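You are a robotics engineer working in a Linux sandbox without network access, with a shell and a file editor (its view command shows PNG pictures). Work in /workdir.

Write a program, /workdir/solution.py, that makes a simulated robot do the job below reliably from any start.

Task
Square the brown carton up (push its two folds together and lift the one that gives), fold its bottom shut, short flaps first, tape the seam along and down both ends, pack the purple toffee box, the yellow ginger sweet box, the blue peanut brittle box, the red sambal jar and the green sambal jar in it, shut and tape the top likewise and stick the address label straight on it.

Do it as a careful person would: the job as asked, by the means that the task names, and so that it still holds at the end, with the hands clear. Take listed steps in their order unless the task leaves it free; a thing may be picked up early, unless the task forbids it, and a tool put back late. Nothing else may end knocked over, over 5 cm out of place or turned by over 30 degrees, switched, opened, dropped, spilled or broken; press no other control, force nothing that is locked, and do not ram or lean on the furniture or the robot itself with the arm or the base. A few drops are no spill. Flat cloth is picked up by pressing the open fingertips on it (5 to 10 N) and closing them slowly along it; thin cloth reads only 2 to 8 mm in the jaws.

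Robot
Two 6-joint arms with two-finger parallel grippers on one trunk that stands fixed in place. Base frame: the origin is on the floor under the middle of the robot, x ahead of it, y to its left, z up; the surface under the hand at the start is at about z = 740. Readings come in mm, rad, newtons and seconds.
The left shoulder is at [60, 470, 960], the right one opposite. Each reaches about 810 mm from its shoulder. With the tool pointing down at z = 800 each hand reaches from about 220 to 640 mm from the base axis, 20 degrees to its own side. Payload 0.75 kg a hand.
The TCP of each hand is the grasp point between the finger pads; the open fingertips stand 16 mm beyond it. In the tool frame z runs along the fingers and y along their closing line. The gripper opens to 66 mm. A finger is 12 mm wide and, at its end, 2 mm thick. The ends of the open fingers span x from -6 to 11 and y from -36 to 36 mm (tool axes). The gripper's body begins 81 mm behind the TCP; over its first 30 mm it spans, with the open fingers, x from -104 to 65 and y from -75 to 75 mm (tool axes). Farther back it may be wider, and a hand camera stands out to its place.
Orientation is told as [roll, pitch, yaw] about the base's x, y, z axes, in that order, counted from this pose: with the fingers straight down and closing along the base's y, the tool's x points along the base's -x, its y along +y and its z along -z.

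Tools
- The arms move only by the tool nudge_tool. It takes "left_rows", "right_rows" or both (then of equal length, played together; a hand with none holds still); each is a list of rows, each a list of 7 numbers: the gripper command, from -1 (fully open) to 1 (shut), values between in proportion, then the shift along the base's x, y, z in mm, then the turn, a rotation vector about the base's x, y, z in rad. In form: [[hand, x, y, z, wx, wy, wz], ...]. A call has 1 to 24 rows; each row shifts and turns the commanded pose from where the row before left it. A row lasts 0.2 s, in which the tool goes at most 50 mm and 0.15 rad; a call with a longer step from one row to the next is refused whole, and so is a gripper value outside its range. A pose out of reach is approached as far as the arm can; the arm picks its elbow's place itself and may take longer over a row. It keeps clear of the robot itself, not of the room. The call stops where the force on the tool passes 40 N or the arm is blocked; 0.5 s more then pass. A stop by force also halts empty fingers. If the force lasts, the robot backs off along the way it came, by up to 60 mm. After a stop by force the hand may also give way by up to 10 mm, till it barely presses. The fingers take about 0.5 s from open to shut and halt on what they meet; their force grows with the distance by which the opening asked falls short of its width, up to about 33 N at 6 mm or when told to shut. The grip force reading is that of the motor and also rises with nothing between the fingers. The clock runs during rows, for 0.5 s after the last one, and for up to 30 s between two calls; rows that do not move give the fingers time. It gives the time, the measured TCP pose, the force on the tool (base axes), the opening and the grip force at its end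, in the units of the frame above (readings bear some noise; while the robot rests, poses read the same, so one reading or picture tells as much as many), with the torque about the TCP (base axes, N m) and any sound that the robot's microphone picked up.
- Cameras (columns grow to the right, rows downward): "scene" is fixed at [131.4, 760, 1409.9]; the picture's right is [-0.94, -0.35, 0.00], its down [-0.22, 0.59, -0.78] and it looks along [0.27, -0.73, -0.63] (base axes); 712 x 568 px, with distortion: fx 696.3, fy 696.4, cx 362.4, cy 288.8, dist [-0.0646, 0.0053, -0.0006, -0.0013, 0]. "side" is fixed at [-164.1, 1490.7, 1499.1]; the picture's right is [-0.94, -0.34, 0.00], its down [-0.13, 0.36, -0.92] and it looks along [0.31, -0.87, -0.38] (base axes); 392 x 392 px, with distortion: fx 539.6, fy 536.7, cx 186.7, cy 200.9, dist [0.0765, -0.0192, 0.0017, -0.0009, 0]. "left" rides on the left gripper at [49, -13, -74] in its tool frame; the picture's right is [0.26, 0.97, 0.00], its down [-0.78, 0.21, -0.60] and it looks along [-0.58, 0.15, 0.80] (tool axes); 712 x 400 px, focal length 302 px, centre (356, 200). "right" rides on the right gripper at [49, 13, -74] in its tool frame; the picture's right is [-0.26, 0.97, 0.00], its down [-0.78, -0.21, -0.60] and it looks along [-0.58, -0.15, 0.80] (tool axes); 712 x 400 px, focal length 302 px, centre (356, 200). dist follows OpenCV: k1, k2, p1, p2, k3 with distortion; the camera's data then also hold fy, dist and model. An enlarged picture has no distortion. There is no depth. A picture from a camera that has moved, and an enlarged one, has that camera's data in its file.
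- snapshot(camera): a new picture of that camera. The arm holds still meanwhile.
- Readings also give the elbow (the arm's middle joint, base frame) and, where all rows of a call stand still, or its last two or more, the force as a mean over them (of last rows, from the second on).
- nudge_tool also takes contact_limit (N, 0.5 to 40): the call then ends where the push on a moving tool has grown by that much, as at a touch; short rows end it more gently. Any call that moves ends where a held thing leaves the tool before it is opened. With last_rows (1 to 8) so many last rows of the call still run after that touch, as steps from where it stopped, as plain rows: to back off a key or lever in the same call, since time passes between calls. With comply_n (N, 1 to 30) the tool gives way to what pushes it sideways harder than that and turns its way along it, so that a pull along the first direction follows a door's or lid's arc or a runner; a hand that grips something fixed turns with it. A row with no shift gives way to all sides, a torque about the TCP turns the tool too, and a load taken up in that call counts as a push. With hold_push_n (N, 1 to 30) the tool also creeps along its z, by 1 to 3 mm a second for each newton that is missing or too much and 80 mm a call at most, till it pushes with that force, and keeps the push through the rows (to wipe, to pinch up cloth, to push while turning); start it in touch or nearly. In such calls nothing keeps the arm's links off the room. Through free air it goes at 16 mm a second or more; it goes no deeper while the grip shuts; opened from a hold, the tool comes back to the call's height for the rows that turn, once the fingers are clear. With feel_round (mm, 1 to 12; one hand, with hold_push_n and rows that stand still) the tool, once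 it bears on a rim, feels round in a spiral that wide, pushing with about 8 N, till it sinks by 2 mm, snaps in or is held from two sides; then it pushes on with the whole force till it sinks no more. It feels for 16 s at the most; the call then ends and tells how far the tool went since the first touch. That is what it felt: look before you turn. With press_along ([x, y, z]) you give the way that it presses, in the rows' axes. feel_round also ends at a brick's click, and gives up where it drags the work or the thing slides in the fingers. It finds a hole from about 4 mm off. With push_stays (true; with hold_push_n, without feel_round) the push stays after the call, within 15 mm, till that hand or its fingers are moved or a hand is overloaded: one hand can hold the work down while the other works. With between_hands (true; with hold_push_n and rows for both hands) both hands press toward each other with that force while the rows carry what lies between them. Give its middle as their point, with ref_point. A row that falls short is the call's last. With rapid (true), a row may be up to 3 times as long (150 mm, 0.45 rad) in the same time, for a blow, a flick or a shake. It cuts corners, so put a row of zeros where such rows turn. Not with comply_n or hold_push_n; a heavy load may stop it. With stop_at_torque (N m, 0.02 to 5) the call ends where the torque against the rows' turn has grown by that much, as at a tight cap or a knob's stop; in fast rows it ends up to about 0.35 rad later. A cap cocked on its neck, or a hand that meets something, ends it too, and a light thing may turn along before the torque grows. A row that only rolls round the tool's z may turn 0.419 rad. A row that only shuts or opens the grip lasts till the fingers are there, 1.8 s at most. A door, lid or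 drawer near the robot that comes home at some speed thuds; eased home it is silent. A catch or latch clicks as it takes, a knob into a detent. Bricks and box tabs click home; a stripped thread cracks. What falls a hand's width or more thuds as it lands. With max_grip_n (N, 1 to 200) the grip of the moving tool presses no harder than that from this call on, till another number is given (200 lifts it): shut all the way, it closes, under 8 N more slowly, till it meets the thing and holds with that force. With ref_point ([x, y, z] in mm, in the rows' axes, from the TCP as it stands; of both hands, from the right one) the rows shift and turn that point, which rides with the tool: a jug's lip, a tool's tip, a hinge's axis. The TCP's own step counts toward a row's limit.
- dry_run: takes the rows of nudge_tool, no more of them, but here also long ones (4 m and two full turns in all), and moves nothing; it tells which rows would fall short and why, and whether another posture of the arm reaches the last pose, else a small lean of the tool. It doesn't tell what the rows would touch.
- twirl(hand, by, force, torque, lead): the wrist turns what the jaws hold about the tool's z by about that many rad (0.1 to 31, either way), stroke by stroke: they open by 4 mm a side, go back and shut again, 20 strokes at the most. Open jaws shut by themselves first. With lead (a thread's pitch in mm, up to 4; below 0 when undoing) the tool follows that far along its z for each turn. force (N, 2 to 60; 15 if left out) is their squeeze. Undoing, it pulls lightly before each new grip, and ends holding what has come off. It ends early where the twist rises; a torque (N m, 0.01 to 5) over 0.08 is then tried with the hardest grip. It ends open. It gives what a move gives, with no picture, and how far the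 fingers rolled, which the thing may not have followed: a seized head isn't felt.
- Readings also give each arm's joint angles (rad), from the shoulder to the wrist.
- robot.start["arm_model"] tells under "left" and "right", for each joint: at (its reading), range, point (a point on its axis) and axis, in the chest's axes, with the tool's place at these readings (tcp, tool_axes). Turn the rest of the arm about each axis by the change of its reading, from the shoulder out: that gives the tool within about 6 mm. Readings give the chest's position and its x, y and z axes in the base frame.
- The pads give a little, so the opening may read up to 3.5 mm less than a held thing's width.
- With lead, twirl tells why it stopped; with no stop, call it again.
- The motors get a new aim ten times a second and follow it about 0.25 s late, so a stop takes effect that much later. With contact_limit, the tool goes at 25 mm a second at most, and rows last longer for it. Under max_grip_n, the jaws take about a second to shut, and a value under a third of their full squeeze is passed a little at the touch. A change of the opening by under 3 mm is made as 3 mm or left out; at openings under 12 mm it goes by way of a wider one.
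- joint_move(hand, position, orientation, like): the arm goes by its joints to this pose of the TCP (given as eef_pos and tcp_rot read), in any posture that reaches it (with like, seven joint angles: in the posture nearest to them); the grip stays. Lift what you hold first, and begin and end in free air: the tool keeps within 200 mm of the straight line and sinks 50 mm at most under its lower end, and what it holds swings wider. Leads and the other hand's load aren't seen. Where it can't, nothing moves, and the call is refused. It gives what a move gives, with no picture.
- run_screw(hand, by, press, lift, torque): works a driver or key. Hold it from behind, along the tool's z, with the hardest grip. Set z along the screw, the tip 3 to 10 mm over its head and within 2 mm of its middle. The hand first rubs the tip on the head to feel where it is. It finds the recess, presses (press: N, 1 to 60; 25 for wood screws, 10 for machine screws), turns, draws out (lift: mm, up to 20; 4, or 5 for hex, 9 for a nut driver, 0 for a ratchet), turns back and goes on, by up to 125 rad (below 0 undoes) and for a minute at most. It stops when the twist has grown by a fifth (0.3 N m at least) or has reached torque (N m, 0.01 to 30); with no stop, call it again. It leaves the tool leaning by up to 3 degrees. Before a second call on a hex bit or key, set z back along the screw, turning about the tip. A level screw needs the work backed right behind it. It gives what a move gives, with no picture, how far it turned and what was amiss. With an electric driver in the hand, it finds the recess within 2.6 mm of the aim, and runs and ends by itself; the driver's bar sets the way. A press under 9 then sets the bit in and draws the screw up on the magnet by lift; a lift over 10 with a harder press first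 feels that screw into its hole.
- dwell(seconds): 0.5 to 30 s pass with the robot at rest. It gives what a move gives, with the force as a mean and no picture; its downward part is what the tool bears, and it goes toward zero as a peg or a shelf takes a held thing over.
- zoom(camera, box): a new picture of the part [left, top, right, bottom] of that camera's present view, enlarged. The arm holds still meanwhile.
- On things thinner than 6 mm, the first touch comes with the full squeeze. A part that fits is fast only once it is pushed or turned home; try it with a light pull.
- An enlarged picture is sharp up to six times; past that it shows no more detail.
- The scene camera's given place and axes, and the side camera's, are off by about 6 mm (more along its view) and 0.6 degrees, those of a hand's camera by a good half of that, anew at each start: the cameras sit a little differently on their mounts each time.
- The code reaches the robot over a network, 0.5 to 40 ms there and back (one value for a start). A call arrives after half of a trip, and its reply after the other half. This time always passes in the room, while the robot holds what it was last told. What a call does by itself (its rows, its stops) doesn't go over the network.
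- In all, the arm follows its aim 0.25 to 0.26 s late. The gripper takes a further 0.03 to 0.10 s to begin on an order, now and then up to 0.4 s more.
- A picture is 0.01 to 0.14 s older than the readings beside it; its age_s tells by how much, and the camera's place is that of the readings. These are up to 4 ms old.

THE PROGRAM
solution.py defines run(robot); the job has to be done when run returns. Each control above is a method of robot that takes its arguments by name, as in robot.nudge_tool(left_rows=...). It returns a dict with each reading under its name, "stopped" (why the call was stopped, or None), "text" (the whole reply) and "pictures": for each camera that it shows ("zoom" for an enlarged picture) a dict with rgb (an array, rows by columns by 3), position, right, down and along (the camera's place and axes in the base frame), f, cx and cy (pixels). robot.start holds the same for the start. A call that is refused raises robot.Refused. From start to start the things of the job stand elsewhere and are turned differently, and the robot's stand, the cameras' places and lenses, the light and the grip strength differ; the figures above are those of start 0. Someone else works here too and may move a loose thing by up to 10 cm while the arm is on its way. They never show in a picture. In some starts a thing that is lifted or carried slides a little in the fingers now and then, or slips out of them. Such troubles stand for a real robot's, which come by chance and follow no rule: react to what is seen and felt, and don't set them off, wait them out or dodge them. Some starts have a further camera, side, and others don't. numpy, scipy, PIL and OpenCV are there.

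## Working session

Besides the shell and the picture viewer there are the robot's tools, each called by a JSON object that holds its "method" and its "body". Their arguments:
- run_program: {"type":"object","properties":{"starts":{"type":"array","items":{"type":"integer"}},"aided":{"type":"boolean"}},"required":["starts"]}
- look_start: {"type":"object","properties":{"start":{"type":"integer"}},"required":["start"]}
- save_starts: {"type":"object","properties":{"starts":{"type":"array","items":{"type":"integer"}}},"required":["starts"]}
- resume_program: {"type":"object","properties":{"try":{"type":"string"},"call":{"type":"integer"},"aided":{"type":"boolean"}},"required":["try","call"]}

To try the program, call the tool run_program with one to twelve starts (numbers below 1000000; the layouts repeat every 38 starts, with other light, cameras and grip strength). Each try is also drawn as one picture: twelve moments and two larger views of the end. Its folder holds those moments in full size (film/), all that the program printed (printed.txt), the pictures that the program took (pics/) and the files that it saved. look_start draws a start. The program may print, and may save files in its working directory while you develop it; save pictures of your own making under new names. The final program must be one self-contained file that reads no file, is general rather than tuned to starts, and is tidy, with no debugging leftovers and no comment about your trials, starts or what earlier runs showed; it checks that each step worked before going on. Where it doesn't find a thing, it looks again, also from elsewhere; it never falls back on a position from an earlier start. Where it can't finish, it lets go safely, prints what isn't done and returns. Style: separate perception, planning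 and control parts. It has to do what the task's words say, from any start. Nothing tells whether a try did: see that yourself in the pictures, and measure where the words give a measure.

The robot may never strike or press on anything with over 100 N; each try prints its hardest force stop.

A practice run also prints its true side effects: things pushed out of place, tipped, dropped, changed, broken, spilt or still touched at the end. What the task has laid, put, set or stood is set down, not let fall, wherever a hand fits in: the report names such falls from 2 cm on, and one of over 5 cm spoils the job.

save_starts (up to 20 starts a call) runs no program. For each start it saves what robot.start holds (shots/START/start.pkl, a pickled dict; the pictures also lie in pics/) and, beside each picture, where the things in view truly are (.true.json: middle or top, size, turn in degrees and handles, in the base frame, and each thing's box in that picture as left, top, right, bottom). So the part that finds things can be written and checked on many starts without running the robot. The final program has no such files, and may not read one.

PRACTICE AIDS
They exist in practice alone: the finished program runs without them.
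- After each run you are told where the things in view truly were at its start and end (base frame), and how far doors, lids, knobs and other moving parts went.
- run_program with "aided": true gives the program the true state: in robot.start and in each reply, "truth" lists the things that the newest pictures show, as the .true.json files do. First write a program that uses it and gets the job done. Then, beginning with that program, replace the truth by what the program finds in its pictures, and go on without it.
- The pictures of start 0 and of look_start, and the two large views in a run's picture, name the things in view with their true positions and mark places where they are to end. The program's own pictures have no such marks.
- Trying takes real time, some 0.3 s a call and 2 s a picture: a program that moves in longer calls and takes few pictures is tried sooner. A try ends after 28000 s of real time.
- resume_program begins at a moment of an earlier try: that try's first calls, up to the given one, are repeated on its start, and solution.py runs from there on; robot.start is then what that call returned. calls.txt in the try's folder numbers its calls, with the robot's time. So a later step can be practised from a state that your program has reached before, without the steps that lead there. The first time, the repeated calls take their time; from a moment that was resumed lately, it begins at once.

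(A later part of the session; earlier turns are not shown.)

```bash
cd /workdir; cat src/50_job.py src/58_move.py src/24_carton.py
```

```text
# ======================================================================================================
# The job
# ======================================================================================================

SURVEY = {
    "left": [(0.43, 0.65, 1.09, 0.42, 1.88, -0.8), (0.24, 0.58, 1.38, 0.85, 1.26, -1.88),
             (0.37, -0.12, 2.52, 1.39, 0.67, -2.5), (0.28, 0.44, 1.28, -0.42, 1.88, -1.8),
             (-0.39, 0.96, 0.56, 0.21, 1.84, -1.31), (-0.2, 0.06, 1.66, -0.09, 1.92, -0.56),
             (0.52, 0.78, 0.75, 0.38, 1.66, 1.66), (0.43, 0.77, 0.84, 0.93, 1.58, 1.64),
             (0.0, -0.9, 2.45, 0.07, 0.91, 2.57), (-0.07, -0.55, 2.46, 0.75, 0.51, 2.19),
             (0.39, -0.23, 2.13, 0.57, 0.56, 2.75), (0.06, 0.39, 1.3, 0.02, 1.09, 2.82)],
    "right": [(0.2, 0.13, 1.73, 0.06, 1.49, 0.39), (0.12, -0.08, 1.97, 0.56, 1.02, 0.96),
              (0.03, -0.85, 2.76, 0.71, 0.55, 2.04), (0.48, 0.68, 1.35, 1.06, 1.67, 1.21),
              (-0.44, 0.03, 1.95, 0.97, 1.19, 0.71), (-1.15, -0.11, 2.55, 0.98, 1.14, 1.01),
              (0.3, 0.31, 1.86, 0.87, 1.42, -0.21), (0.38, 0.65, 0.92, 0.62, 1.62, -0.51),
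              (0.37, 0.7, 0.9, 0.41, 1.63, -0.8), (0.27, 0.93, 0.77, 0.59, 1.83, -2.13),
              (0.32, 0.39, 1.35, -0.65, 1.81, -1.86), (-0.46, 0.28, 2.0, 1.13, 0.97, -1.9)]}
UNSEEN = [Block((760, 55, 800), (300, 480, 200)), Block((800, 55, 900), (260, 480, 240)),
          Block((500, 0, 770), (700, 1500, 100))]
WATCH = {"left": (0.15, -0.25, 1.49, -0.07, 1.25, -1.32), "right": (-0.22, -0.22, 1.68, 0.11, 1.77, -0.85)}
BLANK_PLACE, BLANK_YAW = vec(395, 15, TABLE), -np.pi / 2
WORK_ZONES = [Block((390, 0, TABLE), (400, 560, 400)), Block((395, 280, TABLE), (150, 130, 400))]
WORK_PLACE, WORK_YAW = vec(405, -90, TABLE), -38 * DEG
PACK_PLACE, PACK_YAW = vec(370, 70, TABLE), 0.0
GOODS_GRIP = 14
OVER = 148


class Job:
    def __init__(self, robot):
        self.rig = Rig(robot)
        self.eyes = Eyes(self.rig)
        self.left, self.right = self.rig.arms
        self.place = Workplace()

    def watch(self, *arms):
        """Takes the arms aside, with their cameras on the work."""
        for arm in arms or self.rig.arms:
            if joint_distance(arm.q, vec(*WATCH[arm.side])) > 0.1:
                arm.open_to(66)
                self.rig.go(arm, WATCH[arm.side], self.place.obstacles())

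    def survey(self):
        """Looks over the table, calibrates the arms and finds everything."""
        rig, place, views = self.rig, self.place, []
        for arm in rig.arms:
            arm.open_to(66)
            rig.go(arm, SURVEY[arm.side][0], [TABLE_BLOCK] + STAND + UNSEEN)
        for k in range(len(SURVEY["left"])):
            rig.swing({arm: [vec(*SURVEY[arm.side][k])] for arm in rig.arms})
            rig.wait(0.5)
            views += [self.eyes.look(side) for side in SIDES + ("scene",) * (k % 4 == 2)]
        points = self.eyes.calibrate(views)
        place.low, place.high = find_table(views)
        missing = place.find(views, place.things)
        if missing:
            raise Trouble("not found: " + ", ".join(thing.name for thing in missing))
        place.note_clutter(points)

    def find_again(self, thing, arm):
        """Looks for a thing that is not where it was, from higher up and then all over the table."""
        self.watch(arm)
        views = self.eyes.look_all()
        if thing.locate(views):
            return
        for q in SURVEY[arm.side]:
            if arm_clearance(arm, vec(*q), self.place.obstacles()) > 30:
                self.rig.go(arm, q, self.place.obstacles())
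                views.append(self.eyes.look(arm.side))
        thing.level = TABLE
        if self.place.find(views, [thing]):
            raise Trouble("the " + thing.name + " was lost")

    def pick(self, thing, arm, leans):
        """Lifts a piece of goods; returns its pose in the tool's frame as (place, axes)."""
        rig = self.rig
        for _ in range(5):
            arm.open_to(66)
            around = self.place.obstacles(thing, self.place.blank)[1:]
            (above, at), _, q = best_way(arm, grasp_ways(thing, leans), around)
            rig.go(arm, q, self.place.obstacles(), 20)
            rig.settle(arm, within=4, tries=1)
            before = thing.place
            if not thing.locate([self.eyes.look(arm.side)]):
                self.find_again(thing, arm)
            if norm(thing.place - before) > 15 or norm(arm.aim[0] - above[0]) > 15:
                continue
            at = min((way[1][1] for way in grasp_ways(thing, leans)), key=lambda pose: norm(pose[1] - at[1]))
            rig.line({arm: shifted(at, Z * 45)})
            rig.settle(arm, within=2.5, tries=2)
            rig.line({arm: at}, 15)
            rig.settle(arm, within=3, tries=1)
            rig.set_fingers({arm: 0}, GOODS_GRIP)
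            p, axes = arm.now
            held = abs(arm.width - thing.size[1] + 1) < 4.5
            if not held:
                rig.set_fingers({arm: 66})
            rig.line({arm: shifted(at, Z * 84)})
            if held:
                local = axes.T @ (thing.place - p) * (1, 0, 1), axes.T @ rot_z(np.arctan2(-axes[0, 1], axes[1, 1]))
                spread = np.linspace(-1, 1, 3)[:, None] * (thing.size[0] - thing.size[1]) / 2 * local[1][:, 0]
                arm.load = np.c_[local[0] + local[1][:, 2] * thing.size[2] / 2 + spread, [thing.size[1] * 0.6] * 3]
                return local
        raise Trouble("the " + thing.name + " could not be picked up")

    def carry(self, thing, arm, places, level=TABLE):
        """Picks up a piece of goods and sets it down at the first of the places that suits."""
        rig = self.rig
        origin, axes = self.pick(thing, arm, [(lean * DEG, abs(lean) / 80) for lean in (0, -15, 15, -30, 30, -42, 42)])
        ways = [(cost, [shifted(pose, Z * 84), pose], (point, yaw)) for cost, point, yaw in places[:25] for turn in (0, np.pi)
                for pose in [placed(at_height(point, level), rot_z(yaw + turn) @ axes.T, origin)]]
        (_, at), (point, yaw), q = best_way(arm, ways, self.place.obstacles(thing, self.place.blank)[1:], tolerance=0.02)
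        rig.go(arm, q, self.place.obstacles(thing), 12)
        rig.line({arm: shifted(at, Z * 20)})
        rig.line({arm: at}, 10)
        rig.settle(arm, within=3, tries=1)
        rig.set_fingers({arm: 66})
        arm.unload()
        thing.place, thing.yaw, thing.level = at_height(point, level), yaw, level
        rig.line({arm: shifted(at, Z * 84)}, 35)

    def clear_room(self):
        """Sets aside the goods that lie where the carton is worked on."""
        place, left = self.place, self.left
        for _ in range(12):
            todo = [thing for thing in place.goods if in_the_way(thing, WORK_ZONES) < -2 or thing.level > TABLE]
            if not todo:
                return
            thing = max(todo, key=lambda t: (t.level, min(in_the_way(t, [o.block()]) for o in place.goods if o is not t) > 25, t.place[1]))
            places = parking_places(thing, place, left.shoulder, WORK_ZONES)
            if norm(flat(thing.place - left.shoulder)) < 700:
                self.watch(self.right)
                self.carry(thing, left, places)
            else:
                self.watch(left)
                shared = vec(place.blank.place[0], 10, TABLE)
                self.carry(thing, self.right, [(0, shared, -np.pi / 4)], TABLE + 13)
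        raise Trouble("the goods could not be set aside")

    def place_blank(self):
        """Drags the flat carton, with the fingertips of both hands, to where it can be squared up."""
        rig, blank = self.rig, self.place.blank
        for _ in range(4):
            self.watch()
            if not blank.locate(self.eyes.look_all()):
                self.find_again(blank, self.right)
            start, yaw = blank.place, BLANK_YAW + wrap(blank.yaw - BLANK_YAW, np.pi)
            if norm(start - BLANK_PLACE) < 20 and abs(yaw - BLANK_YAW) < 5 * DEG:
                return
            track = [(start + (BLANK_PLACE - start) * t, yaw + (BLANK_YAW - yaw) * t ** 2) for t in np.linspace(0, 1, 7)]
            paths = {}
            for arm in rig.arms:
                spots = [centre + heading(angle) * 135 * arm.sign + Z * 12 for centre, angle in track]
                outward = np.arctan2(*(spots[3] - arm.shoulder)[1::-1])
                ways = [(abs(lean - 20) / 60, [placed(p, leaning(outward + np.pi, -lean * DEG), TIP) for p in [spots[0] + Z * 85] + spots], None)
                        for lean in (20, 30, 40, 50)]
                (_, *paths[arm]), _, q = best_way(arm, ways)
                arm.open_to(0)
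                rig.go(arm, q, self.place.obstacles(), 20)
            rig.line({arm: shifted(paths[arm][0], Z * 8) for arm in rig.arms})
            push = {arm: (-Z, 9) for arm in rig.arms}
            rig.follow({arm: paths[arm][:1] for arm in rig.arms})
            rig.press(push)
            for part in (slice(1, 3), slice(3, 5), slice(5, 7), slice(6, 7)):
                rig.follow({arm: paths[arm][part] for arm in rig.arms}, 15, push)
            blank.place, blank.yaw = track[-1]
            rig.line({arm: shifted(arm.aim, Z * 80) for arm in rig.arms})
        raise Trouble("the flat carton could not be put in place")

    def squeeze(self, clamp, pose, pitch, newtons=8):
        """Holds the carton between the hands at this pose, or moves it there."""
        n = pose[-1][1][:, 1]
        self.rig.follow({self.left: [clamp.left(p, t) for p, t in zip(pose, pitch)], self.right: [clamp.right(p) for p in pose]},
                        20, brace={self.left: -n * newtons, self.right: n * newtons}, learn=False)
        DEV.cl(pose[-1])
        if abs((self.left.where - self.right.where) @ n - 2 * (HALF_WIDTH + BOARD + 3)) > 18:
            raise Trouble("the carton is not between the hands")

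    def take_carton(self, clamp, pitch):
        rig, left, right, pose = self.rig, self.left, self.right, self.place.carton.pose
        left.open_to(66)
        right.open_to(0)
        for arm, before in ((left, clamp.left(pose, pitch, 25)), (right, clamp.right(pose, 25))):
            rig.go(arm, best_way(arm, [(0, [before], None)])[2], self.place.obstacles(), 15)
        rig.settle(left, right, within=3.5, tries=2)
        rig.follow({left: [clamp.left(pose, pitch)], right: [clamp.right(pose)]}, 10, learn=False)
        self.squeeze(clamp, [pose], [pitch])

    def leave_carton(self, clamp, pose, pitch):
        self.rig.follow({self.left: [clamp.left(pose, pitch, away) for away in (2, 25)],
                         self.right: [clamp.right(pose, away) for away in (2, 25)]}, 10, learn=False)

    def slide_carton(self, place, yaw, up):
        """Slides the carton over the table between the hands."""
        clamp, carton = Clamp(-45, up), self.place.carton
        way = sliding(carton, place, yaw)
        self.take_carton(clamp, 42)
        for part in (way[:3], way[3:]):
            self.squeeze(clamp, part, [42] * 3)
        carton.centre, carton.axes = way[-1]
        self.leave_carton(clamp, way[-1], 42)

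    def turn_over(self):
        """Squeezes the carton between the hands, about its centre of weight, and turns it onto its taped bottom."""
        self.slide_carton(PACK_PLACE, PACK_YAW, -14)
        clamp = Clamp(0, -14)
        poses, angles = zip(*turning_over(self.place.carton.pose, clamp.spot))
        pitches = np.interp(angles, (0, 2.2, np.pi), (28, 5, -18))
        self.take_carton(clamp, pitches[0])
        for k in range(0, 16, 2):
            self.squeeze(clamp, poses[k:k + 2], pitches[k:k + 2], 13)
        self.squeeze(clamp, [shifted(poses[-1], -Z * 3)], pitches[-1:])
        carton = self.place.carton = Carton(PACK_PLACE + Z * (HALF_HEIGHT + BOARD), rot_z(PACK_YAW), np.pi / 2)
        carton.lower[:] = np.pi / 2
        self.leave_carton(clamp, poses[-1], pitches[-1])
        self.watch()
        self.see_carton(reach=20)
BOARD, HALF_LENGTH, HALF_WIDTH, HALF_HEIGHT, FLAP = 3.7, 120.0, 85.0, 50.5, 85.0
SHORT, LONG = (0, 1), (2, 3)
CARD_LIKING = liking(card=1, orange=0.3, red=0, yellow=0, purple=0, green=0, blue=-0.3, other=-0.3)


class Carton:
    """The carton as twelve boards. Its x runs along the seam and its z toward the flaps that count as upper.

    Sides 0 and 1 are the short ones at -x and +x, sides 2 and 3 the long ones at -y and +y. `corner` is the
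    angle from x to the short walls. A flap's angle is 0 when it is in line with its wall and 90 degrees when shut.
    """

    def __init__(self, centre, axes, corner):
        self.centre, self.axes, self.corner = centre, axes, corner
        self.upper, self.lower = np.zeros(4), np.zeros(4)

    @property
    def yaw(self):
        return np.arctan2(self.axes[1, 0], self.axes[0, 0])

    @property
    def pose(self):
        return self.centre, self.axes

    def at(self, along, across, up):
        return self.centre + self.axes @ vec(along, across, up)

    def side(self, k):
        """The middle of a wall's inner face, its outward normal and the direction along it."""
        sign, long, short = 2 * (k % 2) - 1, self.axes[:, 0], self.axes @ heading(self.corner)
        if k in SHORT:
            return self.centre + long * sign * HALF_LENGTH, cross(short, self.axes[:, 2]) * sign, short
        return self.centre + short * sign * HALF_WIDTH, self.axes[:, 1] * sign, long

    def flap(self, k, angle, end=1):
        """The middle of a flap's hinge, the direction to its free edge and the normal of its outer face."""
        middle, outward, _ = self.side(k)
        up = self.axes[:, 2] * end
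        return middle + up * (HALF_HEIGHT - 3.5 * (k in SHORT)), mix(up, -outward, angle), mix(outward, up, angle)

    def boards(self):
        """The middles of the boards, their axes (as rows) and their sizes."""
        boards = []
        for k in range(4):
            middle, outward, along = self.side(k)
            span = 2 * (HALF_WIDTH if k in SHORT else HALF_LENGTH)
            boards.append((middle + outward * BOARD / 2, (along, self.axes[:, 2], outward), (span, 2 * HALF_HEIGHT, BOARD)))
            for end, angles in ((1, self.upper), (-1, self.lower)):
                hinge, onward, normal = self.flap(k, angles[k], end)
                boards.append((hinge + onward * FLAP / 2 + normal * BOARD / 2, (along, onward, normal),
                               (span - 12 * (k in SHORT), FLAP, BOARD)))
        return (np.array(part) for part in zip(*boards))

    def parts(self):
        middles, axes, sizes = self.boards()
        return middles[:, None] + (box_corners(1.0)[None] * sizes[:, None]) @ axes

    def distance(self, points):
        middles, axes, sizes = self.boards()
        beyond = np.abs(np.einsum("bij,bnj->bni", axes, points[None] - middles[:, None])) - sizes[:, None] / 2
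        return (np.linalg.norm(np.maximum(beyond, 0), axis=2) + np.minimum(beyond.max(axis=2), 0)).min(axis=0)

    def changed(self, shift=(0, 0, 0), turn=0.0, corner=0.0, upper=0.0, lower=0.0):
        other = Carton(self.centre + shift, rot_z(turn) @ self.axes, self.corner + corner)
        if abs(self.axes[2, 1]) > 0.9:
            other.centre = at_height(other.centre, TABLE + BOARD + HALF_WIDTH * np.sin(other.corner))
        other.upper, other.lower = self.upper + upper, self.lower + lower
        return other

    def fitted(self, views, corner=False, flaps=(), reach=12.0):
        """The carton moved on the table, and bent where that is asked for, until its outline suits the views."""
        evidence, flaps = Evidence(views, CARD_LIKING), list(flaps)

        def variant(values):
            upper, values = np.zeros(4), np.r_[values, np.zeros(5)]
            upper[flaps] = values[3 + corner:][:len(flaps)]
            return self.changed(flat(values), values[2], values[3] * corner, upper)

        values = best_values(lambda v: evidence.score(variant(v).parts()), np.zeros(3), (reach, reach, reach / 120))
        steps = np.r_[4, 4, 0.03, [0.08] * corner, [0.15] * len(flaps)]
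        if len(steps) > 3:
            values = best_values(lambda v: evidence.score(variant(v).parts()), np.r_[values, 0 * steps[3:]], steps, 5.0, 3)
        best = variant(values)
        pixels, best.share = evidence.support(best.parts())
        if pixels < 3000 or best.share < 0.85:
            raise Trouble("the carton was not seen where it should be")
        return best
```

```bash
cd /workdir; cat dev/wrap.py; cat dev/r.sh dev/a.sh dev/build.sh
```

```text
"""development wrapper: counts calls, keeps the truth, pickles the job after each step"""
import sys,pickle,time,traceback,glob
import sol
from sol import *
np.set_printoptions(precision=1,suppress=True,linewidth=170)
TRUTH={};FRESH=set()
class Proxy:
    def __init__(s,r,n=0): s._r=r;s.n=n;s.start=r.start;s.Refused=r.Refused;s.t=r.start.get('time',0);s.note(r.start)
    def note(s,o):
        if 'truth' in o:
            FRESH.clear()
            for t in o['truth']: TRUTH[t['name']]=t;FRESH.add(t['name'])
        s.t=o.get('time',s.t);return o
    def __getattr__(s,k):
        f=getattr(s._r,k)
        def g(**kw):
            s.n+=1;o=s.note(f(**kw))
            ex=[l for l in o['text'].split('\n') if 'reach' in l or 'short' in l or l.startswith('heard') and 'rip' not in l]
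            if o.get('stopped') or ex: print(f'  [{s.n}]',o.get('stopped') or '',' / '.join(ex)[:200])
            return o
        return g
REC=[]
_take=Rig.take
def take(self,reply):
    _take(self,reply)
    for a in self.arms:
        if a.sent is not None: REC.append((a.side,a.sent.copy(),a.q.copy(),a.force.copy(),np.array(reply[a.side+'_wrist_torque'])))
        if a.sent is not None and not reply.get('stopped'):
            lag=norm(a.read_pose(a.sent)[0]-a.read_pose(a.q)[0])
            if lag>72: print(f'  LAG {a.side} {lag:.0f}')
Rig.take=take
def save(job,name):
    pickle.dump(REC,open('rec.pkl','wb'))
    r=job.rig.robot;held=[o for o in vars(job).values() if getattr(o,'robot',None) is r]
    for o in held: o.robot=None
    pickle.dump((job,r.n,TRUTH),open(f'st_{name}.pkl','wb'))
    for o in held: o.robot=r
def load(spec):
    run,name=spec.split(':');return pickle.load(open(glob.glob(f'/workdir/runs/{run}*/st_{name}.pkl')[0],'rb'))
def tcarton():
    T=TRUTH;c=T.get('brown carton')
    if not c: return ''
    g=lambda n:(f"{T['brown carton '+n]['now']:.0f}" if 'brown carton '+n in T else '?')+('' if 'brown carton '+n in FRESH else '~')
    return f"T{[int(x) for x in c['centre']]} {c['yaw']:.0f}/{c['tilt']} w{g('left wall')},{g('right wall')} B "+' '.join(g(a+' bottom flap') for a in ('left','right','front','back'))+' T '+' '.join(g(a+' top flap') for a in ('left','right','front','back'))
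def tthings(job):
    o=''
    for t in job.place.goods+[job.place.blank]:
        n=t.name if 'flat' not in t.name else 'brown carton';T=TRUTH.get(n)
        if T: o+=f" {n[:4]}{t.place[:2].round()}{(t.place-vec(*T['centre'])-(heading(T['yaw']*DEG)*85 if 'brown' in n else 0))[:2].round()}{'' if n in FRESH else '~'}"
    return o.replace('.','')
def wall():
    w=[(TRUTH[n]['now'] if 'back' not in n else 180-TRUTH[n]['now']) for n in ('brown carton left wall','brown carton right wall','brown carton back wall') if n in FRESH]
    return w[0] if w else -1
def peek():
    sol.JOB.rig.robot.snapshot(camera='scene')
def sq(tag,val,miss):
    j=sol.JOB;I=lambda v:np.round(v).astype(int)
    if tag in 'lawe': peek()
    c=TRUTH['brown carton'];print(tag,val,'R',I(j.right.where),miss,I(j.right.force),'L',I(j.left.where),I(j.left.force),f"th{wall():.0f} t{c['tilt']}",I(c['centre']),c['yaw'])
def mcarton(c=None):
    c=c or sol.JOB.place.carton;I=lambda v:np.round(v).astype(int)
    return f'M{I(c.centre)} yaw{c.yaw/DEG:.0f} cor{c.corner/DEG:.0f} up{I(c.upper/DEG)} lo{I(c.lower/DEG)} sh{getattr(c,"share",0):.2f}'
def seen():
    print('  ',mcarton(),'|',tcarton())
def local(arm):
    c=sol.JOB.place.carton;I=lambda v:np.round(v).astype(int);return f"{arm.side[0].upper()}{I((arm.where-c.centre)@c.axes)}m{I(arm.miss@c.axes)}F{I(arm.force@c.axes)}"
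def fl(tag):
    j=sol.JOB;peek();print(' ',tag,local(j.left),local(j.right),tcarton())
def say(*a): print('  ',*[round(float(x),2) if isinstance(x,(float,np.floating)) else x for x in a])
def true_frame():
    c=TRUTH['brown carton'];m=sol.JOB.place.carton;yaw=m.yaw+wrap(c['yaw']*DEG-m.yaw,np.pi);R=rot_z(yaw);p=vec(*c['centre'])
    return p+R[:,1]*85*np.sign((m.centre-p)@R[:,1]),R
def tp(tag):
    j=sol.JOB;peek();r=j.right;o=''
    if 'red tape gun' in FRESH:
        g=TRUTH['red tape gun'];C=vec(*g['centre']);G=r.now[1]@j.gun_hand.seat[1]
        G=rot(cross(G@unit([93.6,17,0]),unit(C-vec(*g['handles'][0]))))@G;p,R=true_frame()
        o=f"true{np.round((C+G@vec(141,-50,0)-p)@R).astype(int)}"
    t=tcarton().split(' T ')[0]
    print(' ',np.round(tag).astype(int) if isinstance(tag,tuple) else tag,local(r),o,f'w{r.width:.0f}',local(j.left).split('m')[0],t.split(' w')[0],j.rig.heard.replace('heard:',''));j.rig.heard=''
def snap(*c):
    for x in c: sol.JOB.rig.robot.snapshot(camera=x)
def main(robot,resume=None,until=None,then=None,steps=None):
    sys.stdout=open('log.txt','w',buffering=1);t0=time.time();todo=list(Job.STEPS)
    if resume:
        job,n,T=load(resume);TRUTH.update(T);p=Proxy(robot,n)
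        for o in vars(job).values():
            if hasattr(o,'robot'): o.robot=p
        for a in job.rig.arms: a.weight=getattr(a,'weight',0.)
        name=resume.split(':')[1]
        name={'place_blank':'clear_room'}.get(name,name)
        if name in todo: todo=todo[todo.index(name)+1:]
    else: p=Proxy(robot);job=Job(p)
    if steps is not None: todo=steps
    sol.DEV=sys.modules[__name__];sol.JOB=job
    try:
        for name in todo:
            getattr(job,name)();save(job,name);print(f'== {name} call {p.n} sim {p.t:.0f} real {time.time()-t0:.0f}',tcarton())
            if name==until: break
        if then: then(job);save(job,'then');print('== then',p.n)
    except Exception:
        import traceback as tb;e=sys.exc_info();print('FAIL',repr(e[1])[:160],'@',' > '.join(f'{f.name}:{f.lineno}' for f in tb.extract_tb(e[2])[1:]));save(job,'fail');print('== fail',p.n)
        for c in ('scene',): p.snapshot(camera=c);print(tcarton())
def zoom(half=150):
    j=sol.JOB;v=j.eyes.look('scene');px,d=v.project(j.place.carton.centre);h=half*v.focal[0]/d
    j.rig.robot.zoom(camera='scene',box=[int(x) for x in np.clip((px[0]-h*1.2,px[1]-h,px[0]+h*1.2,px[1]+h),0,(711,567,711,567))])
def cl(pose):
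    j=sol.JOB;peek();T=TRUTH;I=lambda v:np.round(v).astype(int)
    f=[T[n] for n in FRESH if 'back' in n and 'flap' in n or 'front' in n and 'flap' in n];w=[T[n] for n in FRESH if 'wall' in n]
    if not f or not w or 'brown carton' not in FRESH: return print('  ?')
    s=vec(*f[0]['axis']);s*=np.sign(s@pose[1][:,0]);z=vec(*w[0]['axis']);z*=np.sign(z@pose[1][:,2]);R=frame(z,x=s);c=vec(*T['brown carton']['centre'])+R[:,1]*86.8
    p,A=j.left.now;tips=[(p+A@vec(2.5,k*34,16)-c)@R for k in (-1,1)]
    print('  err',I(c-pose[0]),'rot',I(rotvec(R@pose[1].T)@pose[1]/DEG),'L',I(tips[0]),I(tips[1]),'R',I((j.right.where-c)@R),'F',I(j.left.force),I(j.right.force))
def pk(tag,thing):
    j=sol.JOB;snap('left' if tag=='out' else 'scene');T=TRUTH[thing.name];c=j.place.carton;I=lambda v:np.round(v).astype(int)
    print(' ',thing.name[:4],tag,local(j.left),f'w{j.left.width:.0f}',I((vec(*T['centre'])-c.centre)@c.axes),T['yaw'],T['tilt'],'' if thing.name in FRESH else '~',tcarton().split(' w')[0])
#!/bin/bash
# r.sh "run:step ..." [until]: solution.py resumes from the saved job of the same start
cat > /workdir/solution.py <<F
import sys,os;sys.path.insert(0,'/workdir/dev')
from wrap import *
def run(robot):
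    s=os.getcwd().split('_')[-1];spec=[x for x in "$1".split() if glob.glob(f'/workdir/runs/{x.split(":")[0]}_{s}')]
    main(robot,resume=spec[0].replace(':',f'_{s}:') if spec else None,until="$2" or None)
F
bash /workdir/dev/build.sh
#!/bin/bash
# a.sh [width] [run]: logs of all starts of the last run
cd /workdir; r=${2:-$(ls -d runs/* | tail -1 | cut -c6-8)}; for d in runs/${r}_*; do echo "# $d"; cut -c1-${1:-200} $d/log.txt; grep -A20 Traceback $d/printed.txt|tail -6; done
#!/bin/bash
cd /workdir; cat src/[0-9]*.py > dev/sol.py; python3 -c "import ast;ast.parse(open('dev/sol.py').read())"
```

{"method": "resume_program", "body": {"try": "085_start26", "call": 337, "aided": true}}

```text
start 26: the program ran to its end; ended at 552 s after 102 calls; force stops 1, the hardest at 45 N; side effects: paket front top is still touched; paket green sambal was dropped, not set down; green sambal jar was let fall 5 cm into its place; picture: runs/086_start26/film.png
truly, at the start (base frame, mm): brown carton middle [465.0, 85.0, 742.0], turned -90.0 degrees; purple toffee box middle [489.0, 298.0, 756.0], turned -166.0 degrees; brown carton inside top [420.0, 85.0, 828.0], turned -90.0 degrees; yellow ginger sweet box middle [442.0, 471.0, 755.0], turned 134.0 degrees; blue peanut brittle box middle [679.0, 365.0, 757.0], turned 179.0 degrees; red sambal jar middle [332.0, 299.0, 770.0], turned 37.0 degrees; green sambal jar middle [319.0, 446.0, 770.0], turned -176.0 degrees; address label middle [685.0, -250.0, 815.0], turned -90.0 degrees; brown carton back bottom flap middle [371.0, -85.0, 752.0], turned to 0.0 degrees (shut 90.0, open 0.0); brown carton front bottom flap middle [371.0, 85.0, 742.0], turned to 0.0 degrees (shut 90.0, open 0.0); brown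 carton left bottom flap middle [375.0, 120.0, 749.0], turned to 0.0 degrees (shut 90.0, open 0.0); brown carton back wall middle [465.0, -85.0, 752.0], turned to 178.0 degrees (shut 90.0, open 0.0); brown carton left wall middle [465.0, 120.0, 749.0], turned to 2.0 degrees (shut 90.0, open 0.0); brown carton back top flap middle [559.0, -85.0, 752.0], turned to 0.0 degrees (shut 90.0, open 0.0); brown carton front top flap middle [559.0, 85.0, 742.0], turned to 0.0 degrees (shut 90.0, open 0.0); brown carton left top flap middle [555.0, 120.0, 749.0], turned to 0.0 degrees (shut 90.0, open 0.0)
truly, at the end (base frame, mm): brown carton middle [390.0, -30.0, 792.0], turned 180.0 degrees; purple toffee box middle [443.0, 103.0, 764.0], turned -178.0 degrees; brown carton inside top [391.0, 57.0, 748.0], turned 180.0 degrees; yellow ginger sweet box middle [447.0, 15.0, 763.0], turned 2.0 degrees; blue peanut brittle box middle [328.0, 102.0, 766.0], turned 4.0 degrees; red sambal jar middle [377.0, 20.0, 776.0], turned -122.0 degrees; green sambal jar middle [314.0, 6.0, 777.0], turned -177.0 degrees; address label middle [685.0, -250.0, 815.0], turned -90.0 degrees; brown carton right top flap middle [266.0, 57.0, 883.0], turned to 0.1 degrees (shut 90.0, open 0.0); brown carton right wall middle [266.0, 57.0, 793.0], turned to 87.9 degrees (shut 90.0, open 0.0); brown carton front top flap middle [390.0, -38.0, 886.0], turned to -9.6 degrees (shut 90.0, open 0.0); brown carton front bottom flap middle [391.0, 13.0, 742.0], turned to 90.2 degrees (shut 90.0, open 0.0); brown carton back bottom flap middle [385.0, 100.0, 743.0], turned to 90.2 degrees (shut 90.0, open 0.0); brown carton back top flap middle [385.0, 142.0, 887.0], turned to 0.9 degrees (shut 90.0, open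 0.0); brown carton back wall middle [385.0, 143.0, 793.0], turned to 92.1 degrees (shut 90.0, open 0.0); brown carton left bottom flap middle [466.0, 55.0, 746.0], turned to 89.9 degrees (shut 90.0, open 0.0)
truly, parts that move: brown carton back bottom flap turns from 90 (shut) to 0 (open) degrees: 0 at the start, 0 to 90.3 on the way, 90.2 at the end; brown carton front bottom flap turns from 90 (shut) to 0 (open) degrees: 0 at the start, 0 to 90.3 on the way, 90.2 at the end; brown carton left bottom flap turns from 90 (shut) to 0 (open) degrees: 0 at the start, 0 to 90.9 on the way, 89.9 at the end; brown carton back wall turns from 90 (shut) to 0 (open) degrees: 178 at the start, 92.1 to 178 on the way, 92.1 at the end; brown carton left wall turns from 90 (shut) to 0 (open) degrees: 2 at the start, 2 to 87.9 on the way, 87.9 at the end; brown carton back top flap turns from 90 (shut) to 0 (open) degrees: 0 at the start, 0 to 0.9 on the way, 0.9 at the end; brown carton front top flap turns from 90 (shut) to 0 (open) degrees: 0 at the start, -10.3 to 0.4 on the way, -9.6 at the end; brown carton left top flap turns from 90 (shut) to 0 (open) degrees: 0 at the start, 0 to 0 on the way, -0 at the end
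```

```bash
cd /workdir; dev/a.sh; cat dev/pv.py dev/last.py; ls runs/086_start26/pics | tail -30
```

```text
# runs/086_start26
  purp above L[ 57  46 171]m[ 1 -1  3]F[ 0  0 -3] w47 [ 57  40 177] -178.0 23  T[390, -30, 792] 180/90
  purp low L[61 44 -3]m[-2  1 -3]F[-3  4  0] w47 [59 38  3] -178.0 22  T[390, -30, 792] 180/90
  purp at L[ 60  45 -29]m[-2  0 -1]F[-2  3  0] w47 [ 59  38 -23] -178.0 22  T[390, -30, 792] 180/90
  purp out L[ 55  38 159]m[-1 -1  1]F[-2  5  0] w60 [ 60  41 -31] -178.0 0  T[390, -30, 792] 180/90
  yell above L[ 65 -42 175]m[-1 -2  1]F[ 0  1 -1] w49 [ 62 -45 180] 2.0 22  T[390, -30, 792] 180/90
  yell low L[ 63 -43  -4]m[ 0 -1  0]F[0 0 0] w49 [ 60 -46   1] 2.0 22  T[390, -30, 792] 180/90
  yell at L[ 64 -43 -28]m[ 0 -1 -1]F[-1  1  1] w49 [ 61 -46 -23] 2.0 22  T[390, -30, 792] 180/90
  yell out L[ 58 -36 149]m[ 0  0 12]F[ 0  0 -3] w62 [ 60 -47 -32] 2.0 0  T[390, -30, 792] 180/90
  blue above L[-62  48 172]m[ 1  1 -1]F[ 0 -1  0] w44 [-57  40 183] 2.0 23  T[390, -30, 792] 180/90
  blue low L[-62  49  -9]m[0 0 0]F[ 0 -1  0] w44 [-54  41   2] 2.0 23  T[390, -30, 792] 180/90
  blue at L[-62  49 -33]m[ 1  0 -1]F[ 0 -1  1] w44 [-55  42 -22] 3.0 23  T[390, -30, 792] 180/90
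  blue out L[-55  42 148]m[-2 -1  8]F[ 0  0 -2] w57 [-55  46 -29] 4.0 0  T[390, -30, 792] 180/90
  red  above L[-23 -22 187]m[0 0 2]F[ 2 -4  0] w49 [-17 -25 190] -118.0 10  T[390, -30, 792] 180/90
  red  low L[-21 -22   9]m[-1 -1  0]F[-1  0  0] w49 [-15 -24  11] -118.0 10  T[390, -30, 792] 180/90
  red  at L[-20 -22 -15]m[-2 -1 -1]F[ 0 -2  0] w49 [-15 -24 -13] -117.0 10  T[390, -30, 792] 180/90
  red  out L[-23 -17 166]m[ 1 -1 10]F[ 0  0 -2] w63 [-10 -38 -19] -122.0 5  T[390, -30, 792] 180/90
  gree above L[-93 -22 190]m[0 0 1]F[ 0 -1 -1] w49 [-80 -25 192] -174.0 10  T[390, -30, 792] 180/90
  gree low L[-89 -39  40]m[ -4  17 -29]F[-2 -1 31] w49 [-77 -41  41] -174.0 14  T[390, -30, 792] 180/90
  LAG left 74
  gree at L[-87 -49  35]m[ -6  27 -50]F[-5  0 40] w49 [-74 -51  38] -174.0 17  T[390, -30, 792] 180/90
  [438] stopped in row 1 (left hand): the force on the tool passed its limit at 45 N (the readings are from after the stop); the commanded pose is now the measured one 
FAIL Trouble('an arm was stopped: stopped in row 1 (left hand): the force on the tool passed its limit at 45 N (the readings are from after the stop); the commanded  @ pack:1724 > pack_one:1744 > set_
== fail 438
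T[390, -30, 792] 180/90 w88~,88 B 90 90~ 90 90 T -0~ 0 -10 1
"""pv.py run source first count [crop x0 y0 x1 y1]: montage of a run's pictures"""
import sys,glob,cv2,numpy as np
run,src=sys.argv[1:3];f=sorted(glob.glob(f'/workdir/runs/{run}*/pics/*_{src}.png'),key=lambda p:int(p.split('/')[-1].split('_')[0]))
sel=sys.argv[3];f=[f[int(i)] for i in sel.split(',')] if ',' in sel else f[slice(*[int(x) if x else None for x in sel.split(':')])]
ims=[]
for x in f:
    im=cv2.imread(x)
    if len(sys.argv)>4:
        x0,y0,x1,y1=map(int,sys.argv[4:8]);im=im[y0:y1,x0:x1]
    w=int(sys.argv[8]) if len(sys.argv)>8 else 400
    im=cv2.resize(im,(w,im.shape[0]*w//im.shape[1]),interpolation=cv2.INTER_AREA if im.shape[1]>w else cv2.INTER_CUBIC);cv2.putText(im,x.split('/')[-1][:-4],(4,14),0,.5,(0,255,255),1);ims.append(im)
n=min(len(ims),max(1,1600//w));ims+=[ims[0]*0]*(-len(ims)%n)
cv2.imwrite('/workdir/dev/v.png',np.vstack([np.hstack(ims[i:i+n]) for i in range(0,len(ims),n)]))
"""last.py run n [w]: montage of the last n pictures of any source"""
import sys,glob,cv2,numpy as np
run,n=sys.argv[1],int(sys.argv[2]);w=int(sys.argv[3]) if len(sys.argv)>3 else 520
f=sorted(glob.glob(f'/workdir/runs/{run}*/pics/*.png'),key=lambda p:(p.split('/')[-3],int(p.split('/')[-1].split('_')[0])))
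if len(sys.argv)>4: f=[x for x in f if any(k in x for k in sys.argv[4].split(','))]
ims=[]
for x in f[-n:]:
    im=cv2.imread(x);h=w*3//4;k=min(w/im.shape[1],h/im.shape[0]);im=cv2.resize(im,None,fx=k,fy=k,interpolation=cv2.INTER_AREA if k<1 else cv2.INTER_CUBIC)
    o=np.zeros((h,w,3),np.uint8);o[:im.shape[0],:im.shape[1]]=im[:h,:w];cv2.putText(o,x.split('/')[-1][:-4],(4,14),0,.5,(0,255,255),1);ims.append(o)
n=min(len(ims),max(1,1600//w));ims+=[ims[0]*0]*(-len(ims)%n)
cv2.imwrite('/workdir/dev/v.png',np.vstack([np.hstack(ims[i:i+n]) for i in range(0,len(ims),n)]))
433_left.json
433_left.png
442_scene.json
442_scene.png
445_scene.json
445_scene.png
447_scene.json
447_scene.png
451_left.json
451_left.png
454_left.json
454_left.png
462_scene.json
462_scene.png
466_scene.json
466_scene.png
468_scene.json
468_scene.png
472_left.json
472_left.png
474_left.json
474_left.png
481_scene.json
481_scene.png
485_scene.json
485_scene.png
487_scene.json
487_scene.png
489_scene.json
489_scene.png
```

```bash
cd /workdir; python3 dev/last.py 086 6 520
```

```text
(no output)
```

View /workdir/dev/v.png

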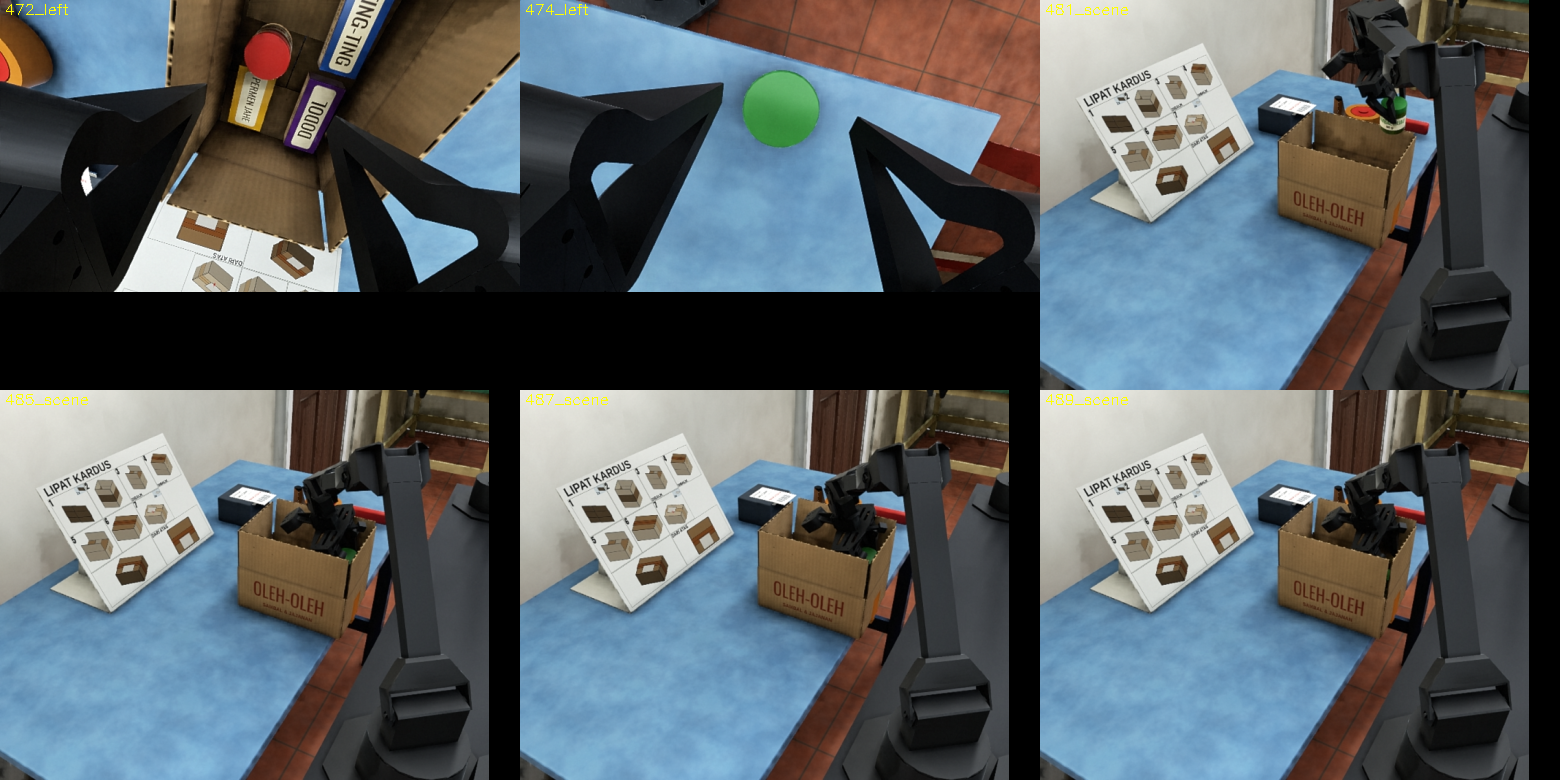

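```bash
cd /workdir; cat src/54_flaps.py src/56_tape.py; cat dev/dry.py
```

```text
    def stand_up(self):
        """Pinches the uppermost bottom flap of the lying carton and stands the carton on its top flaps."""
        rig, left, carton = self.rig, self.left, self.place.carton
        u, v = carton.axes[:, 0], -carton.axes[:, 2]
        hinge, onward, normal = carton.flap(3, 0.0)
        axes = frame(mix(v, u, 37 * DEG), x=-u)
        grasp = hinge + onward * 64 + normal * BOARD / 2 - u * 35, axes
        left.open_to(50)
        before = shifted(grasp, -axes[:, 2] * 60)
        rig.go(left, best_way(left, [(0, [before, grasp], None)])[2], self.place.obstacles(), 15)
        rig.settle(left, within=4, tries=2)
        rig.line({left: grasp})
        rig.settle(left, within=2.5, tries=2)
        rig.set_fingers({left: 0})
        if not 1 < left.width < 6:
            raise Trouble("the flap was missed")
        turn, path = wrap(WORK_YAW - carton.yaw), []
        for t in np.linspace(0, 1, 16)[1:]:
            pitch = np.interp(t, (0.1, 0.75), (0, 90)) * DEG
            low = (HALF_WIDTH + BOARD) * np.cos(pitch) + (HALF_HEIGHT + FLAP) * np.sin(pitch)
            centre = at_height(carton.centre + (WORK_PLACE - carton.centre) * t, TABLE + low + np.interp(t, (0, 0.1, 0.75, 1), (0, 30, 30, 14)))
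            path.append(shifted(turned(grasp, rot_z(turn * np.interp(t, (0.4, 1), (0, 1))) @ rot(-u * pitch), carton.centre), centre - carton.centre))
        rig.follow({left: path[:8]})
        rig.follow({left: path[8:]})
        rig.settle(left, within=4, tries=2)
        rig.line({left: shifted(path[-1], -Z * 15)}, 8)
        held = left.width > 1
        rig.set_fingers({left: 50})
        rig.line({left: shifted(path[-1], -path[-1][1][:, 2] * 50)})
        self.place.carton = Carton(at_height(WORK_PLACE, TABLE + FLAP + HALF_HEIGHT), rot_z(WORK_YAW), carton.corner)
        self.watch()
        self.see_carton(corner=True)

    def take_flaps(self, *hands):
        """Lowers the open fingers over the edges of standing flaps."""
        rig, above = self.rig, {}
        for hand in hands:
            hand.arm.open_to(hand.gap)
            above[hand.arm] = hand.pose(hand.degrees, 108)
            rig.go(hand.arm, best_way(hand.arm, [(0, [above[hand.arm]], None)])[2], self.place.obstacles(), 10)
        rig.settle(*above, within=3.5, tries=2)
        rig.line({hand.arm: hand.pose(hand.degrees) for hand in hands})
        DEV.fl('take')

    def bend_flaps(self, hands, stages, holding=()):
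        """Folds flaps through the stages (in degrees) while other hands hold theirs."""
        for degrees in stages:
            paths = {hand.arm: [hand.pose(t) for t in np.linspace(hand.degrees, degrees, 4)[1:]] for hand in hands}
            self.rig.follow(paths, 12, brace={hand.arm: hand.resistance(degrees) for hand in hands})
            for hand in hands:
                hand.degrees, hand.carton.upper[hand.k] = degrees, max(0, degrees) * DEG
            DEV.fl(degrees)

    def fold_short_flaps(self):
        """Folds both short flaps, and each so far beyond shut that it stays down."""
        rig, carton = self.rig, self.place.carton
        carton.upper[:], carton.corner = 0, np.pi / 2
        stances = np.array([(0, 14, 12), (60, 25, 15), (95, 27, 18), (148, -2, 18)])
        near = FlapHand(self.left, carton, 0, 32, -9, stances, -1)
        far = FlapHand(self.right, carton, 1, 32, 9, stances * (1, 1, -1), -1)
        self.take_flaps(near, far)
        self.bend_flaps([near, far], (20, 45, 70, 88))
        for hand in (far, near):
            self.bend_flaps([hand], (115, 135, OVER, OVER))
            rig.wait(8)
            if hand is far:
                self.bend_flaps([hand], (95,))
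        rig.follow({hand.arm: [hand.pose(t) for t in np.linspace(hand.degrees, 78, 4)[1:]] + [shifted(hand.pose(78), Z * 75)]
                    for hand in (near, far)})
        carton.upper[:2] = 86 * DEG
        self.see_carton()

    def fold_long_flaps(self):
        """Folds both long flaps, and leaves the left hand holding them down astride the seam."""
        rig, left, right, carton = self.rig, self.left, self.right, self.place.carton
        front = FlapHand(right, carton, 2, 36, -35, ((0, 0, 24), (40, 12, 28), (90, 30, 30)), -1)
        back = FlapHand(left, carton, 3, 38, -60, ((0, 0, -28), (40, 12, -28), (90, 26, -28)))
        self.take_flaps(back, front)
        self.bend_flaps([front, back], (15, 35, 55, 72, 88, 90))
        rig.follow({left: [back.pose(90, 66, 0)]}, 6, brace={left: -Z * 8})
        DEV.fl('both')
        rig.follow({right: [shifted(right.aim, Z * 30), shifted(right.aim, Z * 90 + carton.axes @ (50, -50, 0))], left: [left.aim] * 2},
                   12, brace={left: -Z * 14})
        carton.upper[:] = np.pi / 2
        DEV.fl('end')

    def take_gun(self):
        """Picks up the tape gun by its handle, close to the roll."""
        rig, right, gun = self.rig, self.right, self.place.gun
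        for _ in range(5):
            right.open_to(66)
            at = chained((gun.place, rot_z(gun.yaw)), inverse(gun_seat(40 * DEG)))
            above = shifted(at, Z * 45 - at[1][:, 2] * 35)
            rig.go(right, best_way(right, [(0, [above, at], None)])[2], self.place.obstacles(), 20)
            rig.settle(right, within=4, tries=1)
            before = gun.place
            if not gun.locate([self.eyes.look("right"), self.eyes.look("scene")]):
                self.find_again(gun, right)
            if norm(gun.place - before) > 20 or norm(right.aim[0] - above[0]) > 20:
                continue
            at = chained((gun.place, rot_z(gun.yaw)), inverse(gun_seat(40 * DEG)))
            rig.line({right: shifted(at, Z * 30)})
            rig.settle(right, within=2.5, tries=2)
            rig.line({right: at}, 15)
            rig.settle(right, within=2, tries=2)
            rig.set_fingers({right: 0})
            DEV.say('gun', right.width, right.miss)
            if abs(right.width - 23) < 4:
                GunHand(right, gun_seat(46 * DEG))
                rig.line({right: shifted(at, Z * 75)}, 15)
                return
            rig.set_fingers({right: 66})
            rig.line({right: above})
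        raise Trouble("the tape gun could not be picked up")

    def put_gun_back(self):
        rig, right, gun = self.rig, self.right, self.place.gun
        at = self.gun_hand.lying(gun)
        rig.go(right, best_way(right, [(0, [shifted(at, Z * 65), at], None)])[2], self.place.obstacles(gun), 20, 25)
        rig.line({right: shifted(at, Z * 25)}, 20)
        rig.settle(right, within=4, tries=1)
        rig.line({right: shifted(at, -Z * 3)}, 8)
        right.unload()
        rig.follow({right: [at]})
        rig.set_fingers({right: 66})
        rig.line({right: shifted(at, Z * 50 - at[1][:, 2] * 30)})

    def bring_gun(self):
        """Holds the gun over the far end of the carton and looks where its roller is."""
        rig, right, gun, carton = self.rig, self.right, self.place.gun, self.place.carton
        start = GunHand(right, gun_seat(46 * DEG)).rolling(carton, 175, 80, -18)
        rig.go(right, best_way(right, [(0, [start], None)])[2], self.place.obstacles(gun), 20, 25)
        rig.settle(right, within=5, tries=1)
        views = self.eyes.look_all()
        self.gun_hand = GunHand(right, find_gun_seat(gun, views, right.now))
        self.place.carton = carton.fitted(views)
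        DEV.seen()
        DEV.tp('bring')

    def roll(self, face, spots, land=False):
        """Rolls the gun through spots (along, up, tilt) on the far wall (face 1), the top (0) or the near wall (-1)."""
        rig, right, carton = self.rig, self.right, self.place.carton
        into = -carton.axes[:, 0] * face if face else -Z
        if land:
            right.depth = 16.0 if face else 6.0
            rig.follow({right: [self.gun_hand.rolling(carton, *spots[0])]}, 8, {right: (into, 0)})
            DEV.tp('land')
        for spot in spots:
            rig.follow({right: [self.gun_hand.rolling(carton, *spot)]}, 8, {right: (into, 2.5 if face else 4)})
            DEV.tp(spot)

    def lay_tape(self):
        """Rolls tape up the far wall, along the seam and down the near wall, and tears it off."""
        rig, left, right, carton, hand = self.rig, self.left, self.right, self.place.carton, self.gun_hand
        s, n = carton.axes[:, 0], carton.axes[:, 1]
        end, top = HALF_LENGTH + BOARD, HALF_HEIGHT + BOARD / 2
        wall, over = end + ROLLER_RADIUS, top + ROLLER_RADIUS

        def hover(*spots):
            rig.follow({right: [hand.rolling(self.place.carton, *spot) for spot in spots]}, 10)
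            DEV.tp(spots[-1])

        def on_top(*stops):
            return [(along, over, np.interp(along, (-112, 25, 110), (44, 12, -4))) for along in stops]

        rig.line({right: hand.rolling(carton, wall + 12, -6, -18)}, 15)
        rig.settle(right, within=3, tries=2)
        DEV.tp('start')
        self.roll(1, [(wall, up, -18) for up in (-6, 20, 46)], land=True)
        hover((wall - 4, top, -16), (wall - 6, over + 6, -12), (end - 12, over + 6, -6))
        self.roll(0, on_top(end - 12, 80, 45), land=True)
        anchor = placed(carton.at(-45, 60, top), frame(-Z - n * 0.85 + s * 0.25, y=n), vec(2.5, 0, 16))
        rig.follow({left: [left.aim]})
        rig.line({left: shifted(left.aim, Z * 25)}, 10)
        DEV.tp('left off')
        left.open_to(0)
        rig.line({left: shifted(anchor, Z * 12)})
        rig.line({left: anchor}, 10)
        rig.press({left: (-Z, 12)}, 2)
        DEV.tp('left on')
        self.roll(0, on_top(10, -30, -75, -118))
        hover((-end - 4, over + 3, 46), (-wall - 2, over, 48), (-wall - 2, top - 8, 50))
        self.roll(-1, [(-wall, up, 50) for up in (top - 6, 22, 0)], land=True)
        hover((-155, 0, 48), (-185, 8, 35), (-215, 25, 22), (-235, 55, 12), (-240, 110, 10))
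        rig.line({left: shifted(left.aim, Z * 60 + n * 30)}, 15)
"""kinematic dry run of steps from a saved job"""
import sys;sys.path.insert(0,'/workdir/dev')
import wrap,sol
from wrap import *
class Dry:
    def __getattr__(s,k): return lambda *a,**kw:None
def setup(spec,quiet=False):
    job,n,T=load(spec);sol.DEV=Dry();sol.JOB=job;rig=job.rig;rig.calls=0;job.fake=3
    def play(self,ways,pace,**o):
        self.calls+=1
    def report(arms,tag,err=0):
        c=job.place.carton;o=tag
        for a in arms:
            pts,r=arm_balls(a,a.q);body=slice(10,21)
            cl=(c.distance(pts)-r) if c else np.zeros(len(r))+99
            ot=rig.other(a)
            o+=f" {a.side[0]} q{(a.q/DEG).round().astype(int)} mg{joint_margin(a.q):.2f} body{cl[body].min():.0f} link{cl[-6:].min():.0f} st{arm_clearance(a,a.q,STAND):.0f} ob{arm_clearance(a,a.q,job.place.obstacles(c,job.place.gun)[3:]):.0f}"
        o+=f" apart{arm_clearance(rig.left,rig.left.q,[Block((0,0,-9000),(1,1,1))],arm_balls(rig.right,rig.right.q))+10:.0f}"+(f' ERR{err:.0f}' if err>2 else '')
        if not quiet or err>2: print(o)
    def follow(self,paths,pace=25,push=None,brace=None,learn=True):
        self.calls+=1;err=0
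        for a,ps in paths.items():
            for p in ps:
                a.goal=a.nearest(a.goal,p,a.point);g=a.pose(a.goal);err=max(err,norm(g[0]+g[1]@a.point-p[0]-p[1]@a.point),norm(rotvec(g[1]@p[1].T))/DEG)
            a.q=a.goal.copy();a.width=(1-a.grip)*33
        report(paths,'f',err)
    def swing(self,ways,pace=46):
        self.calls+=1
        for a,w in ways.items(): a.goal=np.array(w[-1]);a.q=a.goal.copy();a.width=(1-a.grip)*33
        report(ways,f's{len(w)}')
    def fingers(self,gaps,newtons=200):
        for a,g in gaps.items(): a.open_to(g);a.width=max(g,job.fake)
    Rig.play=play;Rig.follow=follow;Rig.swing=swing;Rig.set_fingers=fingers;Rig.wait=lambda s,t:None
    Job.see_carton=lambda s,**k:s.place.carton
    Eyes.look=lambda s,c:None;Thing.locate=lambda s,*a:True;Carton.fitted=lambda s,*a,**k:s;sol.find_gun_seat=lambda *a:gun_seat(46*DEG)
    for a in rig.arms: a.q=a.goal.copy();a.weight=getattr(a,'weight',0.)
    return job
```

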